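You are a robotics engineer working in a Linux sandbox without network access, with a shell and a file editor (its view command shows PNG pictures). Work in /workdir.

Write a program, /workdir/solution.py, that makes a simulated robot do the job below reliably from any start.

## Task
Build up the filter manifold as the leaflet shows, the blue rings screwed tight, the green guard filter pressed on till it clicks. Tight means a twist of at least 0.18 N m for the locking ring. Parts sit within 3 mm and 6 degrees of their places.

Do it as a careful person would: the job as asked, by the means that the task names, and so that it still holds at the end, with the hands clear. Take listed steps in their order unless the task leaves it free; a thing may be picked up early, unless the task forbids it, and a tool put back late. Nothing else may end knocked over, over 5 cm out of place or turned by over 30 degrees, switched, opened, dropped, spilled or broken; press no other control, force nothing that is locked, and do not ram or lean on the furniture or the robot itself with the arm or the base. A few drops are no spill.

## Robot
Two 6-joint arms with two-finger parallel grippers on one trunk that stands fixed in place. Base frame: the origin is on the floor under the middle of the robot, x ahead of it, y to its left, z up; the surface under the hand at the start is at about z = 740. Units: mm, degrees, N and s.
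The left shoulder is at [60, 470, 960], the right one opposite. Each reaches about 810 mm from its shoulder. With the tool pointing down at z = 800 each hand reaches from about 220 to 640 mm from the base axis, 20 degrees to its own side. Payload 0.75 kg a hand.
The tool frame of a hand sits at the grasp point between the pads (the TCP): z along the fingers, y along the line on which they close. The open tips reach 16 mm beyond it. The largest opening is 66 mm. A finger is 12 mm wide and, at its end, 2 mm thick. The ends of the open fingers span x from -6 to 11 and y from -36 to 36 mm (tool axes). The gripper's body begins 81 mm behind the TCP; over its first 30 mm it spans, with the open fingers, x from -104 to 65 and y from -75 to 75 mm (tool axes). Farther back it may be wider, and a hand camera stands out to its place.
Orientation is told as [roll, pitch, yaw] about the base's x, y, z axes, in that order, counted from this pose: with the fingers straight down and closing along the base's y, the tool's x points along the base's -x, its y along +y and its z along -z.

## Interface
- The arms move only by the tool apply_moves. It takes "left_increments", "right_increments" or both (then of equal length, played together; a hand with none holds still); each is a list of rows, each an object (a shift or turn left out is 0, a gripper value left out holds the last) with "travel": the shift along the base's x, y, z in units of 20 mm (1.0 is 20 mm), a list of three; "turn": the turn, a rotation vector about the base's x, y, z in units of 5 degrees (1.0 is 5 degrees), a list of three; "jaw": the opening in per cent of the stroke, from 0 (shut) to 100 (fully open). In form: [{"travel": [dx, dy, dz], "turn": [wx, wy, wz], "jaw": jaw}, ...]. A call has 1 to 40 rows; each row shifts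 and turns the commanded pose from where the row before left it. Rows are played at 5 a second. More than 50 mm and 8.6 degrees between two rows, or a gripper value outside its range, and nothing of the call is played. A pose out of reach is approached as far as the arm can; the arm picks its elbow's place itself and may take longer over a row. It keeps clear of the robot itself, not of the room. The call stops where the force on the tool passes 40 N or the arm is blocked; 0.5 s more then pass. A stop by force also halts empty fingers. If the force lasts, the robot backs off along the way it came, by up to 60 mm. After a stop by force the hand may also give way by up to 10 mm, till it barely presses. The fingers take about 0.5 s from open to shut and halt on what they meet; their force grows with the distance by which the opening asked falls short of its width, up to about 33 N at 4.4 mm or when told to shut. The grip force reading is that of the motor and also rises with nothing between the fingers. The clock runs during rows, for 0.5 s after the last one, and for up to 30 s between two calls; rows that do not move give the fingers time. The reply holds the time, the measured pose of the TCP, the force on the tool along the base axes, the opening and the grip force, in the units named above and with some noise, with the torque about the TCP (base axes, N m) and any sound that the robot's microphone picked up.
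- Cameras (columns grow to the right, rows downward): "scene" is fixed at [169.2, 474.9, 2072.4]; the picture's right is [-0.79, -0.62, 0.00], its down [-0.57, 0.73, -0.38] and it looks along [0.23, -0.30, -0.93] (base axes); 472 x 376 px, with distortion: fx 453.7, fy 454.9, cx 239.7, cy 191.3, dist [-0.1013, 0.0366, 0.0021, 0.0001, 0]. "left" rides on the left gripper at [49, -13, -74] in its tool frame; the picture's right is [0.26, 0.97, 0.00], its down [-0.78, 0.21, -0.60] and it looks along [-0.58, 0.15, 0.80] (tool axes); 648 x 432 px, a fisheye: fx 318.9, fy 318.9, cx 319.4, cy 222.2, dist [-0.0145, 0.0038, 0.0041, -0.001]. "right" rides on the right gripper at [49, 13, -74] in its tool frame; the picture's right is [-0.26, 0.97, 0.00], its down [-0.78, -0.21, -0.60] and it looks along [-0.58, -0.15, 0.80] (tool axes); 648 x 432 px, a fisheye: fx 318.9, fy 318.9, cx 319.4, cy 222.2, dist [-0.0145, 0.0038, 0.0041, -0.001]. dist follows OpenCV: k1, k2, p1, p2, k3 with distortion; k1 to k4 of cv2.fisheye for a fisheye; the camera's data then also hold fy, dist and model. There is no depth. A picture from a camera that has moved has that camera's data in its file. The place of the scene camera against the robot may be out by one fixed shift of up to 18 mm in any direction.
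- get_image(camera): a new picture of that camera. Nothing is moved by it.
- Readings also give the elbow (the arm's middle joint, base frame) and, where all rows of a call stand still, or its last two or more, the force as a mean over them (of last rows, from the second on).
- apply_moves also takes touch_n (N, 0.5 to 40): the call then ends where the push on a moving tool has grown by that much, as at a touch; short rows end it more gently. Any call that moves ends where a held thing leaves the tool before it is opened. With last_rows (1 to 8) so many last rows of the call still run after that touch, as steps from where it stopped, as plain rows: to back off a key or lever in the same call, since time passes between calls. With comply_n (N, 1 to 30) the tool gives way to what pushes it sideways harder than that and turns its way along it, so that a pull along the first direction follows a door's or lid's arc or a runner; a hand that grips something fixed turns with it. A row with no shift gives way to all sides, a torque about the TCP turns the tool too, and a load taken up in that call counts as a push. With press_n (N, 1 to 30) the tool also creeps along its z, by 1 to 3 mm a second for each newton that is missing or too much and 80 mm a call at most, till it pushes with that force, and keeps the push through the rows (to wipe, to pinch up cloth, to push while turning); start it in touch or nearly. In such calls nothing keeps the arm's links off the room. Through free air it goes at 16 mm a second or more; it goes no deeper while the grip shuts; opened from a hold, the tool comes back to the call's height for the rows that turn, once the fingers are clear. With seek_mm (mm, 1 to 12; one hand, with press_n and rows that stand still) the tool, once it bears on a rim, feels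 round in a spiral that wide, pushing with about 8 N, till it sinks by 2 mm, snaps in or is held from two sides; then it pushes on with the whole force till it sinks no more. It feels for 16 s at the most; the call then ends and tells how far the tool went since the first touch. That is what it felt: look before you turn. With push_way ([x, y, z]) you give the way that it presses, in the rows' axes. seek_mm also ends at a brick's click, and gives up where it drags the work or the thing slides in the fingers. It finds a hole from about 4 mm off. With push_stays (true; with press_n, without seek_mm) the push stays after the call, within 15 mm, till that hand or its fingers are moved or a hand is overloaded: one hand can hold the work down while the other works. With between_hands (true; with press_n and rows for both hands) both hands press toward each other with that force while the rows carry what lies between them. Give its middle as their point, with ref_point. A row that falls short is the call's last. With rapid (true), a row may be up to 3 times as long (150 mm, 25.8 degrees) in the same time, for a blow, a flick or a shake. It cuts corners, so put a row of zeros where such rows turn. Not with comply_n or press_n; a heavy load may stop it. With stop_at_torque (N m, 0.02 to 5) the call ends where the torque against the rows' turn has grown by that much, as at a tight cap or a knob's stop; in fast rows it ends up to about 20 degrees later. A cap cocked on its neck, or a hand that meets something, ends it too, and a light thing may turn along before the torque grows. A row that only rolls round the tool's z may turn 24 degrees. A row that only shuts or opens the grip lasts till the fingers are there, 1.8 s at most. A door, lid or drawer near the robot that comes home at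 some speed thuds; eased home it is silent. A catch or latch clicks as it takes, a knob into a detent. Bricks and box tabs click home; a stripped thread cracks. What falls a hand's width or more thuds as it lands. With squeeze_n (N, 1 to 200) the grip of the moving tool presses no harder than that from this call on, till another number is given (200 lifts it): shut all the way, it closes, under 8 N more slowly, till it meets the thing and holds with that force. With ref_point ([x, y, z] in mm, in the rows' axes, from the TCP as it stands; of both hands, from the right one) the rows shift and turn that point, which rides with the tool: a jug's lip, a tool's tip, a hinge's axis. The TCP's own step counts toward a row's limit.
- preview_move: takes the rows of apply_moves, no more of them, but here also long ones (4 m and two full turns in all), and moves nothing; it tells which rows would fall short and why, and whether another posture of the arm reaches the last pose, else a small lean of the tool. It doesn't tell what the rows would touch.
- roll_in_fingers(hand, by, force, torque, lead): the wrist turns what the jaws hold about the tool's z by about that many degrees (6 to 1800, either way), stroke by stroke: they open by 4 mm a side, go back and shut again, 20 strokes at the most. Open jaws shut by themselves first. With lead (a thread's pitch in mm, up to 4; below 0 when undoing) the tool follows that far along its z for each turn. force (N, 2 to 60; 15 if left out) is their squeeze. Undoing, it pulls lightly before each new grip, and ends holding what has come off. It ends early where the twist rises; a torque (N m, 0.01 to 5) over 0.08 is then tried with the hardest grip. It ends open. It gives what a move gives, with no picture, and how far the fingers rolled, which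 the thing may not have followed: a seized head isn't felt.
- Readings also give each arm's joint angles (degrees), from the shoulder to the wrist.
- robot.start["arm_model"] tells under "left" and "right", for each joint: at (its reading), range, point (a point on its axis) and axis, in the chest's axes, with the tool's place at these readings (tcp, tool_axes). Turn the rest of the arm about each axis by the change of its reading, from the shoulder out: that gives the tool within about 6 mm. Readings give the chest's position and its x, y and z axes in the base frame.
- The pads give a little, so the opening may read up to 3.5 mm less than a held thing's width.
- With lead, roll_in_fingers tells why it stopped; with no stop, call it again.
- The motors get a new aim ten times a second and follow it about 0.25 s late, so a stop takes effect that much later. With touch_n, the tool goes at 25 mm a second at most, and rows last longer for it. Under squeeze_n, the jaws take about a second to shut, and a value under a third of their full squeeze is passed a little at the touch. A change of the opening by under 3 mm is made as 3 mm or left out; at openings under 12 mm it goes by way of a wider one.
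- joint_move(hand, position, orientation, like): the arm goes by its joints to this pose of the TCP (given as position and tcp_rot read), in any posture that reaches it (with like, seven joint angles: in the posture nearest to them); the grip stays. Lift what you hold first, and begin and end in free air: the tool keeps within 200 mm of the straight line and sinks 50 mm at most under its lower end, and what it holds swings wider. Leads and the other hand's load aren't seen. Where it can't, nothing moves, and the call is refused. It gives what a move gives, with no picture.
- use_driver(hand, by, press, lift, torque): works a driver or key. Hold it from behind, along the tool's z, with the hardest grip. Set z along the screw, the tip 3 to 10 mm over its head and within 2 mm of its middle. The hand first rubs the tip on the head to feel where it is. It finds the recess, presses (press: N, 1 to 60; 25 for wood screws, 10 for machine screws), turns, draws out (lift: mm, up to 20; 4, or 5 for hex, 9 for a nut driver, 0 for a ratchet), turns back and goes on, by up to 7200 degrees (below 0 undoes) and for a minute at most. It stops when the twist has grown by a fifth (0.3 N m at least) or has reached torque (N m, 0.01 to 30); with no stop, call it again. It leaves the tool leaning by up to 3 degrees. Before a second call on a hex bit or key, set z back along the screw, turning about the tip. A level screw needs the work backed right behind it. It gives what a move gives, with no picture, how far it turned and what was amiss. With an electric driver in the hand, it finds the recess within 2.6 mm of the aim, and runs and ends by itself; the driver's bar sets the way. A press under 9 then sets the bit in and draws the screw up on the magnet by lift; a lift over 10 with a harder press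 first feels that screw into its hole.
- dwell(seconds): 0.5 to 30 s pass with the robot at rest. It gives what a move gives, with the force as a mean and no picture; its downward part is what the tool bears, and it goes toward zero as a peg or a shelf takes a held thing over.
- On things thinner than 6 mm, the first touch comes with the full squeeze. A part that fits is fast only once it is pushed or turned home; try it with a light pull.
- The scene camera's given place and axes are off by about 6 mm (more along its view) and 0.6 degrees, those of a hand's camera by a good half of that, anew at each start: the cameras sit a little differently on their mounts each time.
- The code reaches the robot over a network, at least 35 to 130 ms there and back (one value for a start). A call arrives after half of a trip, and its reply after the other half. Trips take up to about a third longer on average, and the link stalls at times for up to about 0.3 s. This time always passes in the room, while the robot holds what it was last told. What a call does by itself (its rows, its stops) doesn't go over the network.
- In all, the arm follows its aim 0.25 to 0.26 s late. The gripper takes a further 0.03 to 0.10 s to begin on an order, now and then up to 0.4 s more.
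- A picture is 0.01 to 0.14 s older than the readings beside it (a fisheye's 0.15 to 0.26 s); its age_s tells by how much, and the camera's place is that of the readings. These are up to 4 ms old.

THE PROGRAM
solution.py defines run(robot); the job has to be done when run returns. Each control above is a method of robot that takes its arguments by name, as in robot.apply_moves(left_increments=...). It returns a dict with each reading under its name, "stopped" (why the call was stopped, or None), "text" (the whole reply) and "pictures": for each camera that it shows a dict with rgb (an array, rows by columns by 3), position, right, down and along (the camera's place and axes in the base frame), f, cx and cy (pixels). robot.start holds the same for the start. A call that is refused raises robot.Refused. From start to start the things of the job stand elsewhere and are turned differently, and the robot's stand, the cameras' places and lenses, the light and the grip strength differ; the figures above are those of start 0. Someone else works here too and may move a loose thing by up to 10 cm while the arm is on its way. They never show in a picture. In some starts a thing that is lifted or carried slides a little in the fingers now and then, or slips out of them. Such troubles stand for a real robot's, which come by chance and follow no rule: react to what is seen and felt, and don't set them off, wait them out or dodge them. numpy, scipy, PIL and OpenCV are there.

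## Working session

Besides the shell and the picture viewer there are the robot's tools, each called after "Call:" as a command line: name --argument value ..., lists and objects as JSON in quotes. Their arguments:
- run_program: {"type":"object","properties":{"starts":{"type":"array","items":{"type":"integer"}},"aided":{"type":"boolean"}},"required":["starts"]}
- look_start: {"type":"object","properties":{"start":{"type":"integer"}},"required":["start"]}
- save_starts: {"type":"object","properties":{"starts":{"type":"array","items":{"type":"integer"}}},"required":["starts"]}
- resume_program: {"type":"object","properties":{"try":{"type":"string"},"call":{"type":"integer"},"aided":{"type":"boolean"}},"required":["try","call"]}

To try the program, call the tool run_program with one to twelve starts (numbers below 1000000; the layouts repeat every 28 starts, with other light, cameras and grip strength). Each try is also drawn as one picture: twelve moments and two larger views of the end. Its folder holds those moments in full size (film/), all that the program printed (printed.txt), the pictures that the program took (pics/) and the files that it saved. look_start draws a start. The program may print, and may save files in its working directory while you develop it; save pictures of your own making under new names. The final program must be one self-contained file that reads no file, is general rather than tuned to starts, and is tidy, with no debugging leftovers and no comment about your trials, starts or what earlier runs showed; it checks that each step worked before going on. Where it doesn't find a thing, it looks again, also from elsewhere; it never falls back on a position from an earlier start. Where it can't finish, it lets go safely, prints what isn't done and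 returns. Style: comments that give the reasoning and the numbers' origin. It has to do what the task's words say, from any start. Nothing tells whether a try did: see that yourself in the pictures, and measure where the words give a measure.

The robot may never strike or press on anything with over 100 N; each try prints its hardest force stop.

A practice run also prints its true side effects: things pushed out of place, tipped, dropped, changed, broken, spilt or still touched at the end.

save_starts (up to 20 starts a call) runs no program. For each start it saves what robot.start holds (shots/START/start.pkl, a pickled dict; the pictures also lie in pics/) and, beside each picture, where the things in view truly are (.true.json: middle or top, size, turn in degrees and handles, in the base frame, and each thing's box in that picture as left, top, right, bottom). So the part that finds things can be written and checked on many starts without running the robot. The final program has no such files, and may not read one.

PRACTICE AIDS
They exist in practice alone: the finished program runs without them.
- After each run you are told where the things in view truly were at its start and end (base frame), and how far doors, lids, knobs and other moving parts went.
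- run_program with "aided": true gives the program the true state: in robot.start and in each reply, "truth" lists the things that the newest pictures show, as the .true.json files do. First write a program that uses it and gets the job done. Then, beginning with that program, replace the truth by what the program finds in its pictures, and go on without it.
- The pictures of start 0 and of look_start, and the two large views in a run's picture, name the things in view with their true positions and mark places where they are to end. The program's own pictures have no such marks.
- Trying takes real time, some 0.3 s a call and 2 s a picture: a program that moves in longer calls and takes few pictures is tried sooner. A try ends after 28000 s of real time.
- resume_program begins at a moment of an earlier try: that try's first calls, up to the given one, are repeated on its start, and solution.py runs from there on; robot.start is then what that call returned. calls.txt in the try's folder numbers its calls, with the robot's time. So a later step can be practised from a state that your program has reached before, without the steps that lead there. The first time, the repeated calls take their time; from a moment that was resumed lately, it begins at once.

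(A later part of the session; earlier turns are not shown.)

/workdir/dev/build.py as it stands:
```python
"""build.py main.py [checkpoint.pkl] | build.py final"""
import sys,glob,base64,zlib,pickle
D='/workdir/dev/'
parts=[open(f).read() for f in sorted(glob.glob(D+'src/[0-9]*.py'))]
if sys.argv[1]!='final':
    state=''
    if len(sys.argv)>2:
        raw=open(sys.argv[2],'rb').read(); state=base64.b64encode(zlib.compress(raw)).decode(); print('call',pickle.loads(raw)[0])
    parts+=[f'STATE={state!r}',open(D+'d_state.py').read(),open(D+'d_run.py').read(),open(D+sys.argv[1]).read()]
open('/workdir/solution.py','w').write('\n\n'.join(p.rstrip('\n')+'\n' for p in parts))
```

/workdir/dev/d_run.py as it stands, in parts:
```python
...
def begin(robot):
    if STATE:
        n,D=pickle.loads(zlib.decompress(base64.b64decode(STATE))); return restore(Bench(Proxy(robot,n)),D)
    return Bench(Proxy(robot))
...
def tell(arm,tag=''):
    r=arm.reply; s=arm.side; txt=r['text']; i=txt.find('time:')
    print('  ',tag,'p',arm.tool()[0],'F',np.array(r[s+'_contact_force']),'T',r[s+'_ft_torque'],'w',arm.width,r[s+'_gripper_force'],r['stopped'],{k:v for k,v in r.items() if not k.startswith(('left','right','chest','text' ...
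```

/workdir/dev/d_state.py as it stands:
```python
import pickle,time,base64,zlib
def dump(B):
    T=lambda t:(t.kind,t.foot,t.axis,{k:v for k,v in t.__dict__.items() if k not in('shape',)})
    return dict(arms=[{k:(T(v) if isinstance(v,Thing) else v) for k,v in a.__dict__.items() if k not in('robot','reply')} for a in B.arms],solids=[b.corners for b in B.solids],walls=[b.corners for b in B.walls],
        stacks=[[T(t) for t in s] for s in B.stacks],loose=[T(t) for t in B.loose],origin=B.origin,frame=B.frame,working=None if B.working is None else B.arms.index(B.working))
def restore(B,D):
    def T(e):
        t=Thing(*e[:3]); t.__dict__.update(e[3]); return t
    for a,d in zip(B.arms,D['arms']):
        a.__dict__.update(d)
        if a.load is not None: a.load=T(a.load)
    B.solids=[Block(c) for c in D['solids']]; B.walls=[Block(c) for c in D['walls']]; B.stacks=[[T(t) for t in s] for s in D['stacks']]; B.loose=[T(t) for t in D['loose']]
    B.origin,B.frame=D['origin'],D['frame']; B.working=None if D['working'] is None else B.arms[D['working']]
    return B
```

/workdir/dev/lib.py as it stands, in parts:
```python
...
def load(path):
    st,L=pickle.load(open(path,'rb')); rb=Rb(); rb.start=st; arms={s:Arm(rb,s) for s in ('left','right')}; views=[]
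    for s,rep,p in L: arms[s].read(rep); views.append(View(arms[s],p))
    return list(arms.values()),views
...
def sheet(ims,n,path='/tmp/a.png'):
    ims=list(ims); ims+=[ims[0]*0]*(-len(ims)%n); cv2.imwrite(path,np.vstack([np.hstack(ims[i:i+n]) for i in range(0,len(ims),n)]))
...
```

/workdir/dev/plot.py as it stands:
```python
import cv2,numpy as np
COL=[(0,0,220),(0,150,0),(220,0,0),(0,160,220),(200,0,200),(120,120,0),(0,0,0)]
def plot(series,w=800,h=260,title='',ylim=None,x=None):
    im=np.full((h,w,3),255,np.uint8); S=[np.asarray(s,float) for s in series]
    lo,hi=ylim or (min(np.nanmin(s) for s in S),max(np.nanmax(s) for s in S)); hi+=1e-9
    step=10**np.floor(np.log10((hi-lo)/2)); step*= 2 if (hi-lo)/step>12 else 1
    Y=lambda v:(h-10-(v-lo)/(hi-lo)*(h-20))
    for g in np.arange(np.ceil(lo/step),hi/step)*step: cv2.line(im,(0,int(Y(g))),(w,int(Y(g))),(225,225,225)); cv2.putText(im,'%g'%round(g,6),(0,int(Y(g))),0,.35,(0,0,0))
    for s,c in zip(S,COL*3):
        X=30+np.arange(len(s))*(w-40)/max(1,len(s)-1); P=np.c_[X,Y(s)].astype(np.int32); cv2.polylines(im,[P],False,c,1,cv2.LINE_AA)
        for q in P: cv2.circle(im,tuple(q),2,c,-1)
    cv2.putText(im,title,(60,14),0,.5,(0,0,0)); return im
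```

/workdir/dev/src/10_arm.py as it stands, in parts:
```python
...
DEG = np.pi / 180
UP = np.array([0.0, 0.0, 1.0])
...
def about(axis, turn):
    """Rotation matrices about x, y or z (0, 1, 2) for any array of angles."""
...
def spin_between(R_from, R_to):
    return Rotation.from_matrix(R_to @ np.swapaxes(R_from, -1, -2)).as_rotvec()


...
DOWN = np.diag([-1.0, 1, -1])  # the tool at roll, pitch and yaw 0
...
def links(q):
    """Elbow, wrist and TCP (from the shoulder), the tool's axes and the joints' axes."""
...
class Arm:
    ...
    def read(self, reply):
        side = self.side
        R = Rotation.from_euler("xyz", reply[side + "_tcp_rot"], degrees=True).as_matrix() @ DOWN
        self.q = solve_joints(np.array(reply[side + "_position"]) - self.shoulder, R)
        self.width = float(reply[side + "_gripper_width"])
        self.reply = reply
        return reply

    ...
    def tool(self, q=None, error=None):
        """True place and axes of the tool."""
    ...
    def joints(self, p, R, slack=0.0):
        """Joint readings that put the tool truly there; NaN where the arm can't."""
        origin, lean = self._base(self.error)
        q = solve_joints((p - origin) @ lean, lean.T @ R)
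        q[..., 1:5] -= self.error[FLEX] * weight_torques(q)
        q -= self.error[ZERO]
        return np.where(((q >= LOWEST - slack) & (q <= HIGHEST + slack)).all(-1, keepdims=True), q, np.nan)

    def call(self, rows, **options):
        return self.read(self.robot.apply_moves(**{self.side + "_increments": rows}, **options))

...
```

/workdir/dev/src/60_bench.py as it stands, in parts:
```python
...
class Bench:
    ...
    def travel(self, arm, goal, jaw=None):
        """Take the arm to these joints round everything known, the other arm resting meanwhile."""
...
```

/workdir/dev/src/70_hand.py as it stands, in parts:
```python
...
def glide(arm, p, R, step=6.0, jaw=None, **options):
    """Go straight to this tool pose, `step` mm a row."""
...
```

Call:
resume_program --try "012_start0" --call 52

```text
start 0: the program ran to its end; ended at 249 s after 142 calls; force stops 0; side effects: none; picture: runs/016_start0/film.png
truly, at the start (base frame, mm): rubber bung middle [670.0, 311.0, 754.0], turned 127.0 degrees; filter head middle [770.0, 306.0, 773.0], turned -19.0 degrees; frit disc middle [364.0, 165.0, 757.0], turned -90.0 degrees; filter funnel middle [615.0, -9.0, 771.0], turned 128.0 degrees; funnel lid middle [534.0, -273.0, 752.0], turned -50.0 degrees; rubber bung middle [523.0, 434.0, 754.0], turned -124.0 degrees; filter head middle [528.0, 48.0, 773.0], turned 162.0 degrees; frit disc middle [364.0, 95.0, 757.0], turned -90.0 degrees; filter funnel middle [502.0, -143.0, 771.0], turned 122.0 degrees; funnel lid middle [375.0, -168.0, 752.0], turned -68.0 degrees; rubber bung middle [346.0, 271.0, 754.0], turned -153.0 degrees; filter head middle [596.0, 177.0, 779.0], turned -140.0 degrees; frit disc middle [364.0, 25.0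, 757.0], turned -90.0 degrees; filter funnel middle [361.0, -78.0, 771.0], turned 122.0 degrees; funnel lid middle [391.0, -267.0, 752.0], turned -102.0 degrees; locking ring middle [430.0, 322.0, 748.0], turned 24.0 degrees
truly, at the end (base frame, mm): rubber bung middle [670.0, 311.0, 754.0], turned 127.0 degrees; filter head middle [770.0, 306.0, 773.0], turned -19.0 degrees; frit disc middle [364.0, 165.0, 757.0], turned -90.0 degrees; filter funnel middle [615.0, -9.0, 771.0], turned 128.0 degrees; funnel lid middle [534.0, -273.0, 752.0], turned -50.0 degrees; rubber bung middle [523.0, 434.0, 754.0], turned -124.0 degrees; filter head middle [528.0, 48.0, 773.0], turned 162.0 degrees; frit disc middle [364.0, 95.0, 757.0], turned -90.0 degrees; filter funnel middle [502.0, -143.0, 771.0], turned 122.0 degrees; funnel lid middle [375.0, -168.0, 752.0], turned -68.0 degrees; rubber bung middle [346.0, 271.0, 754.0], turned -153.0 degrees; filter head middle [596.0, 177.0, 779.0], turned -140.0 degrees; frit disc middle [364.0, 25.0, 757.0], turned -90.0 degrees; filter funnel middle [361.0, -78.0, 771.0], turned 122.0 degrees; funnel lid middle [391.0, -267.0, 752.0], turned -102.0 degrees; locking ring middle [430.0, 322.0, 748.0], turned 24.0 degrees
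```

```bash
cd /workdir; cat > /tmp/t4.py <<'E'
exec(open('/workdir/dev/lib.py').read()); exec(open('/workdir/dev/plot.py').read())
L=pickle.load(open('runs/016_start0/k.pkl','rb')); ims=[]
for tags in (('dwell','still','tiny','small'),('down1',),('x.5',),('up3','down3')):
    S=[l for l in L if l[0] in tags]; Q=np.array([l[1] for l in S]); P=np.array([l[2] for l in S]); D={'down1':(0,0,-1),'x.5':(.5,0,0),'up3':(0,0,3),'down3':(0,0,-3)}
    C=np.cumsum([D.get(l[0],(0,0,0)) for l in S],0)
    ims+=[plot(((Q-Q[0])/DEG).T,title=str(tags)),plot((P-C-(P-C)[0]).T,title='tcp - command')]
sheet(ims,2)
E
python3 /tmp/t4.py
```

```text
(no output)
```

View /tmp/a.png

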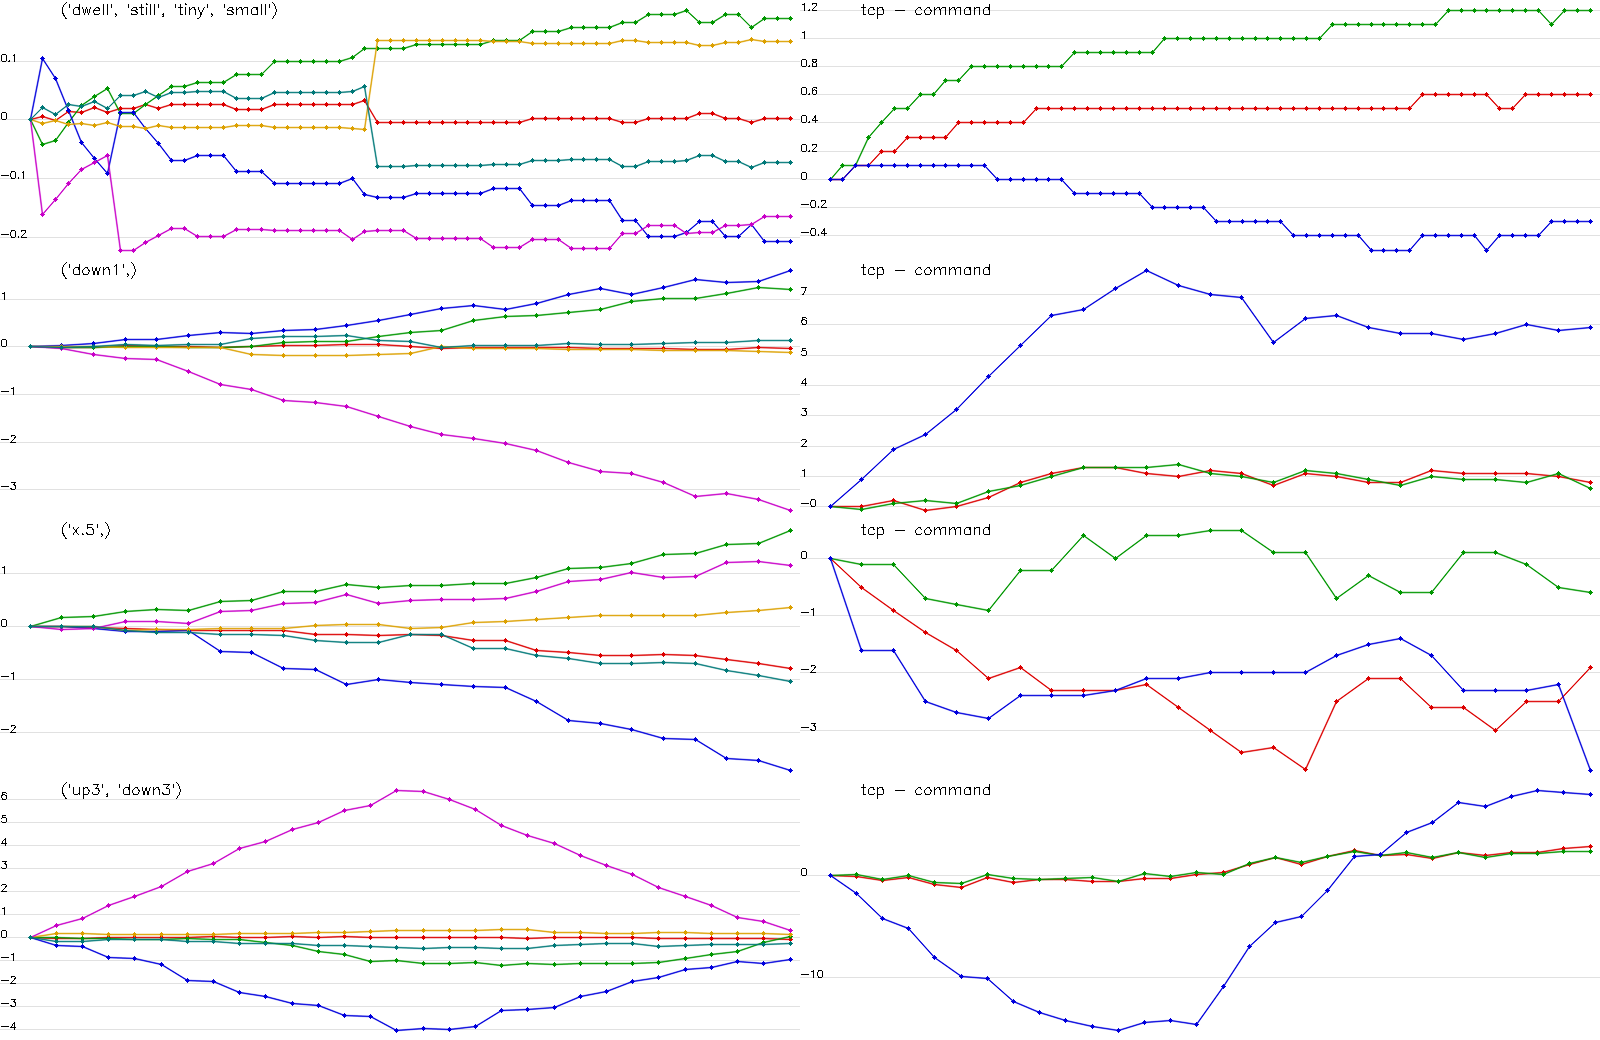

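```bash
cd /workdir
cat > /tmp/x.py <<'E'
def run(robot):
    B=begin(robot); L,Rr=B.arms; arm=Rr; LOG=[]; K0=np.array([60,265,227,40,70,10.]); rng=np.random.default_rng(0)
    R=about(2,35*DEG)@about(1,-30*DEG)@DOWN; p=np.array([520,-420,757.])
    B.travel(arm,arm.joints(p+UP*120,R),jaw=0); glide(arm,p+UP*8,R,step=8); glide(arm,p-UP*1,R,step=2)
    cmd=arm.q+arm.lag; q0=arm.q.copy()
    def go(c,n=3):
        nonlocal cmd
        _,_,p,R,_=links(np.linspace(cmd,c,n+1)); rows=[{"travel":(s/20).tolist(),"turn":(t/(5*DEG)).tolist()} for s,t in zip(np.diff(p,axis=0),spin_between(R[:-1],R[1:]))]
        arm.call(rows+[{}]*3); cmd=c; r=arm.reply; LOG.append((cmd.copy(),arm.q.copy(),r['right_contact_force'],r['right_ft_torque'])); tell(arm,str(((cmd-arm.q)/DEG).round(1).tolist()))
    e,w,p,R,ax=links(q0); J=np.cross(ax,p+16*R[:,2]-np.array([0*e,0*e,e,w,w,w]))/1000
    for F in [(0,0,-4),(0,0,-10),(0,0,-18),(0,0,-26)]+[(a*5,b*5,-26) for a,b in rng.uniform(-1,1,(10,2))]+[(0,0,-18),(0,0,-10),(0,0,-5)]:
        go(q0+J@F/K0)
    pickle.dump(LOG,open('k.pkl','wb')); glide(arm,arm.tool()[0]+UP*50,arm.tool()[1])
E
cat dev/x_common.py /tmp/x.py > dev/t_x.py; python3 dev/build.py t_x.py runs/012_start0/ck_survey.pkl
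```

```text
call 52
```

Call:
resume_program --try "012_start0" --call 52

```text
start 0: the program ran to its end; ended at 168 s after 22 calls; force stops 0; side effects: none; picture: runs/017_start0/film.png
truly, at the start (base frame, mm): rubber bung middle [670.0, 311.0, 754.0], turned 127.0 degrees; filter head middle [770.0, 306.0, 773.0], turned -19.0 degrees; frit disc middle [364.0, 165.0, 757.0], turned -90.0 degrees; filter funnel middle [615.0, -9.0, 771.0], turned 128.0 degrees; funnel lid middle [534.0, -273.0, 752.0], turned -50.0 degrees; rubber bung middle [523.0, 434.0, 754.0], turned -124.0 degrees; filter head middle [528.0, 48.0, 773.0], turned 162.0 degrees; frit disc middle [364.0, 95.0, 757.0], turned -90.0 degrees; filter funnel middle [502.0, -143.0, 771.0], turned 122.0 degrees; funnel lid middle [375.0, -168.0, 752.0], turned -68.0 degrees; rubber bung middle [346.0, 271.0, 754.0], turned -153.0 degrees; filter head middle [596.0, 177.0, 779.0], turned -140.0 degrees; frit disc middle [364.0, 25.0, 757.0], turned -90.0 degrees; filter funnel middle [361.0, -78.0, 771.0], turned 122.0 degrees; funnel lid middle [391.0, -267.0, 752.0], turned -102.0 degrees; locking ring middle [430.0, 322.0, 748.0], turned 24.0 degrees
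truly, at the end (base frame, mm): rubber bung middle [670.0, 311.0, 754.0], turned 127.0 degrees; filter head middle [770.0, 306.0, 773.0], turned -19.0 degrees; frit disc middle [364.0, 165.0, 757.0], turned -90.0 degrees; filter funnel middle [615.0, -9.0, 771.0], turned 128.0 degrees; funnel lid middle [534.0, -273.0, 752.0], turned -50.0 degrees; rubber bung middle [523.0, 434.0, 754.0], turned -124.0 degrees; filter head middle [528.0, 48.0, 773.0], turned 162.0 degrees; frit disc middle [364.0, 95.0, 757.0], turned -90.0 degrees; filter funnel middle [502.0, -143.0, 771.0], turned 122.0 degrees; funnel lid middle [375.0, -168.0, 752.0], turned -68.0 degrees; rubber bung middle [346.0, 271.0, 754.0], turned -153.0 degrees; filter head middle [596.0, 177.0, 779.0], turned -140.0 degrees; frit disc middle [364.0, 25.0, 757.0], turned -90.0 degrees; filter funnel middle [361.0, -78.0, 771.0], turned 122.0 degrees; funnel lid middle [391.0, -267.0, 752.0], turned -102.0 degrees; locking ring middle [430.0, 322.0, 748.0], turned 24.0 degrees
   [0.0, 0.4, 0.2, -0.6, 0.0, 1.0] p [ 520.9 -420.1  759.2] F [-2.2 -0.6 10.4] T [0.21, 0.27, 0.25] w 0.0 25.1 None {} 
   [-0.1, 1.0, 0.6, -0.1, 0.3, -0.3] p [ 521.  -420.1  759. ] F [ 3.  -0.7 10.7] T [0.24, 0.14, 0.17] w 0.0 24.3 None {} 
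   [-0.2, 1.8, 1.0, -0.6, 0.7, 0.3] p [ 520.9 -420.1  758.6] F [ 1.9  1.2 15.1] T [0.03, -0.12, -0.13] w 0.0 24.6 None {} 
   [-0.2, 2.6, 1.5, -1.7, 0.8, 1.0] p [ 521.1 -420.   758.3] F [ 8.3 -0.3 19.8] T [0.27, 0.0, 0.06] w 0.0 24.6 None {} 
   [-1.4, 2.5, 1.5, -0.3, 0.5, -0.6] p [ 521.  -420.3  758.3] F [ 1.9  2.5 19.1] T [0.18, -0.21, -0.2] w 0.0 24.8 None {} 
   [-2.1, 2.8, 2.1, -1.6, 0.6, 0.3] p [ 521.  -420.5  758.2] F [ 7.3  5.7 19.7] T [0.25, -0.33, -0.39] w 0.0 24.5 None {} 
   [1.5, 2.3, 1.5, 0.3, 0.8, -0.5] p [ 521.1 -419.8  758.2] F [ 2.  -4.7 19. ] T [-0.16, -0.11, -0.05] w 0.0 24.7 None {} 
   [0.8, 2.5, 1.7, -0.0, 0.8, -0.2] p [ 521.2 -420.   758.2] F [ 3.4 -2.4 19. ] T [0.16, -0.15, -0.17] w 0.0 25.2 None {} 
   [1.7, 2.5, 1.7, -0.0, 1.1, -0.2] p [ 521.2 -419.8  758.1] F [10.6 -6.8 18.9] T [0.24, 0.07, 0.14] w 0.0 25.0 None {} 
   [-2.7, 2.4, 1.4, -0.2, -0.1, -0.8] p [ 521.3 -420.4  758.4] F [ 4.6  5.  18.4] T [0.6, 0.1, 0.0] w 0.0 24.8 None {} 
   [-2.6, 2.4, 1.3, -0.1, -0.1, -0.8] p [ 521.3 -420.4  758.5] F [ 2.8  5.7 19.4] T [0.5, 0.08, 0.01] w 0.0 24.6 None {} 
   [-2.0, 2.5, 1.4, 0.3, 0.4, -1.3] p [ 521.2 -420.3  758.3] F [-0.5  5.5 20.7] T [0.22, -0.15, -0.3] w 0.0 24.8 None {} 
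   [-0.3, 2.4, 1.3, -0.0, 0.6, -0.5] p [ 521.1 -420.   758.3] F [ 4.  -0.9 20. ] T [0.21, 0.03, 0.13] w 0.0 24.7 None {} 
   [-0.5, 2.7, 1.9, -0.6, 0.9, -0.2] p [ 521.  -420.2  758.3] F [ 8.5  0.2 17.9] T [0.24, -0.17, -0.16] w 0.0 24.4 None {} 
   [-0.3, 1.8, 1.2, 0.2, 0.6, -0.6] p [ 521.  -420.1  758.5] F [ 5.3  0.  15.7] T [0.07, -0.06, -0.02] w 0.0 25.1 None {} 
   [-0.2, 1.1, 0.6, 0.3, 0.4, -0.4] p [ 520.7 -420.1  759.1] F [ 1.  -0.7  9.6] T [0.32, 0.08, 0.03] w 0.0 25.2 None {} 
   [-0.1, 0.5, 0.2, -0.1, 0.2, 0.4] p [ 520.8 -420.   759.1] F [-3.7 -2.1 12.3] T [-0.08, 0.1, 0.03] w 0.0 24.8 None {}
```

```bash
cd /workdir; cat > /tmp/t4.py <<'E'
exec(open('/workdir/dev/lib.py').read())
L=pickle.load(open('runs/017_start0/k.pkl','rb')); E=[];T=[]
for c,q,F,M in L:
    e,w,p,R,ax=links(q); at=np.array([0*e,0*e,e,w,w,w]); tau=(np.cross(p-at,F)/1000*ax).sum(1)+ax@M; E.append(c-q); T.append(-tau)
E=np.array(E);T=np.array(T)
for j in range(6):
    k,b=np.polyfit(E[:,j],T[:,j],1); print(j,'K %.1f b %.2f rms %.3f range'%(k,b,np.std(T[:,j]-k*E[:,j])),T[:,j].min(),T[:,j].max())
E
python3 /tmp/t4.py
```

```text
0 K 70.2 b 0.67 rms 0.410 range -2.48586 3.55192
1 K 166.9 b 2.59 rms 0.542 range 4.071477360565083 10.920125274228747
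2 K 229.5 b 0.74 rms 0.825 range 1.3881744656034303 9.118709553330726
3 K 12.8 b -0.61 rms 0.316 range -1.3253358076822148 -0.044872266423074195
4 K 115.5 b -0.63 rms 0.332 range -0.8205312774542826 2.214287225225356
5 K 5.0 b -0.10 rms 0.124 range -0.37397730514773486 0.06616521699851383
```

```bash
cd /workdir; ls; ls dev dev/src; wc -l dev/src/*.py; cat dev/src/00*.py 2>/dev/null; cat dev/src/10_arm.py
```

```text
dev
pics
runs
shots
solution.py
start0
dev:
ba2.pkl
base0.py
build.py
d_run.py
d_state.py
fing.py
kin0.py
lib.py
off.py
plot.py
src
t_a.py
t_move.py
t_survey.py
t_x.py
vs.py
x_common.py

dev/src:
10_arm.py
20_shapes.py
30_vision.py
40_calib.py
45_find.py
50_plan.py
60_bench.py
70_hand.py
  208 dev/src/10_arm.py
  183 dev/src/20_shapes.py
  197 dev/src/30_vision.py
  170 dev/src/40_calib.py
  113 dev/src/45_find.py
  136 dev/src/50_plan.py
  155 dev/src/60_bench.py
   58 dev/src/70_hand.py
 1220 total
import collections
import functools
import itertools

import cv2
import numpy as np
from scipy.ndimage import map_coordinates
from scipy.optimize import least_squares
from scipy.spatial import ConvexHull
from scipy.spatial.transform import Rotation

DEG = np.pi / 180
UP = np.array([0.0, 0.0, 1.0])
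TABLE = 740.0  # the bench top; the arms are calibrated against it, so it is 740 by definition


class Trouble(Exception):
    """A step did not work; the caller looks again and tries anew."""


# ----------------------------------------------------------------------------- geometry

def unit(v):
    return v / (np.linalg.norm(v, axis=-1, keepdims=True) + 1e-12)


def angle(a, b):
    return np.arccos(np.clip((a * b).sum(-1), -1, 1))


def about(axis, turn):
    """Rotation matrices about x, y or z (0, 1, 2) for any array of angles."""
    turn = np.asarray(turn, float)
    i, j = (axis + 1) % 3, (axis + 2) % 3
    R = np.zeros(turn.shape + (3, 3))
    R[..., axis, axis] = 1
    R[..., i, i] = R[..., j, j] = np.cos(turn)
    R[..., j, i], R[..., i, j] = np.sin(turn), -np.sin(turn)
    return R


def spin(vector):
    return Rotation.from_rotvec(vector).as_matrix()


def spin_between(R_from, R_to):
    return Rotation.from_matrix(R_to @ np.swapaxes(R_from, -1, -2)).as_rotvec()


def nearest_rotation(M):
    u, _, vt = np.linalg.svd(M)
    return u @ vt


def frame_of(axis):
    """A frame with z along the axis and y level."""
    y = np.cross(UP, axis)
    y = unit(y) if np.linalg.norm(y) > 0.05 else unit(np.cross(axis, [1.0, 0, 0]))
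    return np.array([np.cross(y, axis), y, axis]).T


# ----------------------------------------------------------------------------- arms

# Link lengths and joint ranges are those of robot.start["arm_model"]. The joints are waist,
# shoulder, elbow, forearm roll, wrist pitch and wrist roll. The elbow keeps 17 degrees from
# straight and the wrist 14 from straight, where the robot's own controller stalls.
UPPER_ARM, FOREARM, HAND = np.array([60.0, 0, 300]), 300.0, 199.7
LOWEST = np.array([-120, -90, 28, -120, 14, -168]) * DEG
HIGHEST = np.array([120, 66, 170, 120, 121, 168]) * DEG
TOOL_IN_HAND = np.array([[0, 0, 1.0], [0, 1, 0], [-1, 0, 0]])
DOWN = np.diag([-1.0, 1, -1])  # the tool at roll, pitch and yaw 0

# Joint friction, measured by stepping the command: a joint trails it by SLIDING while it
# moves, and does not start before the command is STICKING ahead.
SLIDING = np.array([0.11, 0.72, 0.38, 0.12, 0.20, 0.10]) * DEG
STICKING = np.array([0.25, 1.00, 0.65, 0.32, 0.42, 0.38]) * DEG

# What the calibration finds for each arm, and the spread to expect of it (mm, rad, rad per N m).
ZERO, SHIFT, LEAN, FLEX = slice(0, 6), slice(6, 9), slice(9, 11), slice(11, 15)
LENS_SHIFT, LENS_TURN = slice(15, 18), slice(18, 21)
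ERROR_SPREAD = np.r_[[2.5 * DEG] * 6, [4.0] * 3, [0.5 * DEG] * 2,
                     np.array([0.1, 0.1, 0.3, 0.4]) * DEG, 3.2, 2.0, 3.5, [0.25 * DEG] * 3]


def links(q):
    """Elbow, wrist and TCP (from the shoulder), the tool's axes and the joints' axes."""
    upper = about(2, q[..., 0]) @ about(1, q[..., 1])
    fore = upper @ about(1, q[..., 2] - np.pi / 2)
    rolled = fore @ about(0, q[..., 3])
    hand = rolled @ about(1, q[..., 4]) @ about(0, q[..., 5])
    elbow = upper @ UPPER_ARM
    wrist = elbow + FOREARM * fore[..., 0]
    axes = np.stack([UP + 0 * elbow, upper[..., 1], upper[..., 1], fore[..., 0], rolled[..., 1],
                     hand[..., 0]], -2)
    return elbow, wrist, wrist + HAND * hand[..., 0], hand @ TOOL_IN_HAND, axes


def solve_joints(p, R):
    """Elbow-up joints for tool poses given from the shoulder; NaN beyond reach."""
    wrist = p - HAND * R[..., 2]
    d, upper = np.linalg.norm(wrist, axis=-1), np.linalg.norm(UPPER_ARM)
    crank = np.arctan2(UPPER_ARM[0], UPPER_ARM[2])
    with np.errstate(invalid="ignore"):
        rise = np.arccos((upper ** 2 + d ** 2 - FOREARM ** 2) / (2 * upper * d))
        bend = np.arccos((upper ** 2 + FOREARM ** 2 - d ** 2) / (2 * upper * FOREARM))
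    waist = np.arctan2(wrist[..., 1], wrist[..., 0])
    shoulder = np.arctan2(np.hypot(wrist[..., 0], wrist[..., 1]), wrist[..., 2]) - rise - crank
    elbow = np.pi - bend + crank
    fore = about(2, waist) @ about(1, shoulder + elbow - np.pi / 2)
    M = np.swapaxes(fore, -1, -2) @ R @ TOOL_IN_HAND.T
    return np.stack([waist, shoulder, elbow, np.arctan2(M[..., 1, 0], -M[..., 2, 0]),
                     np.arccos(np.clip(M[..., 0, 0], -1, 1)),
                     np.arctan2(M[..., 0, 1], M[..., 0, 2])], -1)


def weight_torques(q):
    """Rough torques (N m) of the arm's weight on shoulder, elbow, forearm roll and wrist pitch."""
    elbow, wrist, tcp, _, axes = links(q)
    hand = 9.0 * 0.45 * (tcp - wrist)  # about 9 N a link, near its middle
    fore = hand + 9.0 * 1.5 * (wrist - elbow)
    moments = np.stack([fore + 9.0 * 2.5 * elbow, fore, hand, hand], -2)
    return (np.cross(moments, -UP) * axes[..., 1:5, :]).sum(-1) / 1000


class Arm:
    """One arm. Joint values are always those that the motors read; poses are true ones."""

    def __init__(self, robot, side):
        self.robot, self.side = robot, side
        self.sign = 1 if side == "left" else -1
        self.shoulder = np.array([60.0, 470 * self.sign, 960])
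        # The hand camera as the task gives it, with the digits that the pictures' data add.
        self.lens = np.array([48.5, -12.85 * self.sign, -73.7])
        self.lens_axes = nearest_rotation(np.array([[0.2559 * self.sign, 0.9667, 0],
                                                    [-0.7759, 0.2053 * self.sign, -0.5966],
                                                    [-0.5767, 0.1528 * self.sign, 0.8025]]).T)
        self.error = np.zeros(len(ERROR_SPREAD))
        self.lag = np.zeros(6)  # how far the command is thought to be ahead of each joint
        self.load = None  # the part in the fingers, in the tool's frame
        self.read(robot.start)

    def read(self, reply):
        side = self.side
        R = Rotation.from_euler("xyz", reply[side + "_tcp_rot"], degrees=True).as_matrix() @ DOWN
        self.q = solve_joints(np.array(reply[side + "_position"]) - self.shoulder, R)
        self.width = float(reply[side + "_gripper_width"])
        self.reply = reply
        return reply

    def _base(self, error):
        return self.shoulder + error[SHIFT], spin([*error[LEAN], 0])

    def tool(self, q=None, error=None):
        """True place and axes of the tool."""
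        error = self.error if error is None else error
        q = (self.q if q is None else q) + error[ZERO]
        q[..., 1:5] += error[FLEX] * weight_torques(q)
        origin, lean = self._base(error)
        _, _, p, R, _ = links(q)
        return origin + p @ lean.T, lean @ R

    def camera(self, q, error=None):
        error = self.error if error is None else error
        p, R = self.tool(q, error)
        return (p + R @ (self.lens + error[LENS_SHIFT]),
                R @ spin(error[LENS_TURN]) @ self.lens_axes)

    def joints(self, p, R, slack=0.0):
        """Joint readings that put the tool truly there; NaN where the arm can't."""
        origin, lean = self._base(self.error)
        q = solve_joints((p - origin) @ lean, lean.T @ R)
        q[..., 1:5] -= self.error[FLEX] * weight_torques(q)
        q -= self.error[ZERO]
        return np.where(((q >= LOWEST - slack) & (q <= HIGHEST + slack)).all(-1, keepdims=True), q, np.nan)

    def call(self, rows, **options):
        return self.read(self.robot.apply_moves(**{self.side + "_increments": rows}, **options))

    def follow(self, legs, jaw=None, lead=None, hold=0, **options):
        """Go through (joints, mm per row) legs, the command leading each joint by its friction.

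        At the end the lead is taken back, so that no joint creeps on afterwards."""
        start, commands, way = self.q, [self.q + self.lag], np.zeros(6)
        for goal, step in legs:
            _, _, p, R, _ = links(np.linspace(start, goal, 5))
            count = 4 * max(np.linalg.norm(np.diff(p, axis=0), axis=1).max() / step,
                            np.linalg.norm(spin_between(R[:-1], R[1:]), axis=1).max()
                            / (min(step, 18) * 0.36 * DEG))
            way = np.clip((goal - start) / (0.08 * DEG), -1, 1)
            ahead = way * SLIDING if lead is None else lead
            commands += list(np.linspace(start, goal, int(count) + 2)[1:] + ahead)
            start = goal
        commands += [commands[-1]] * hold + [start]
        _, _, p, R, _ = links(np.array(commands))
        rows = [{"travel": (shift / 20).tolist(), "turn": (turn / (5 * DEG)).tolist()}
                for shift, turn in zip(np.diff(p, axis=0), spin_between(R[:-1], R[1:]))]
        if jaw is not None:
            rows[0]["jaw"] = float(np.clip(jaw / 0.66, 0, 100))
        before = self.q
        for first in range(0, len(rows), 40):
            if self.call(rows[first:first + 40], **options)["stopped"]:
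                self.lag = np.zeros(6)
                return self.reply["stopped"]
        # A joint that slid has ended SLIDING behind its command, which tells where that is.
        slid = (np.abs(way) > 0.99) & (np.abs(self.q - before) > 0.1 * DEG)
        trust = np.where(np.abs(start - before) > 2 * DEG, 0.9, 0.5) * slid
        self.lag = np.clip((start - self.q) * (1 - trust), -STICKING, STICKING)
        return None
```

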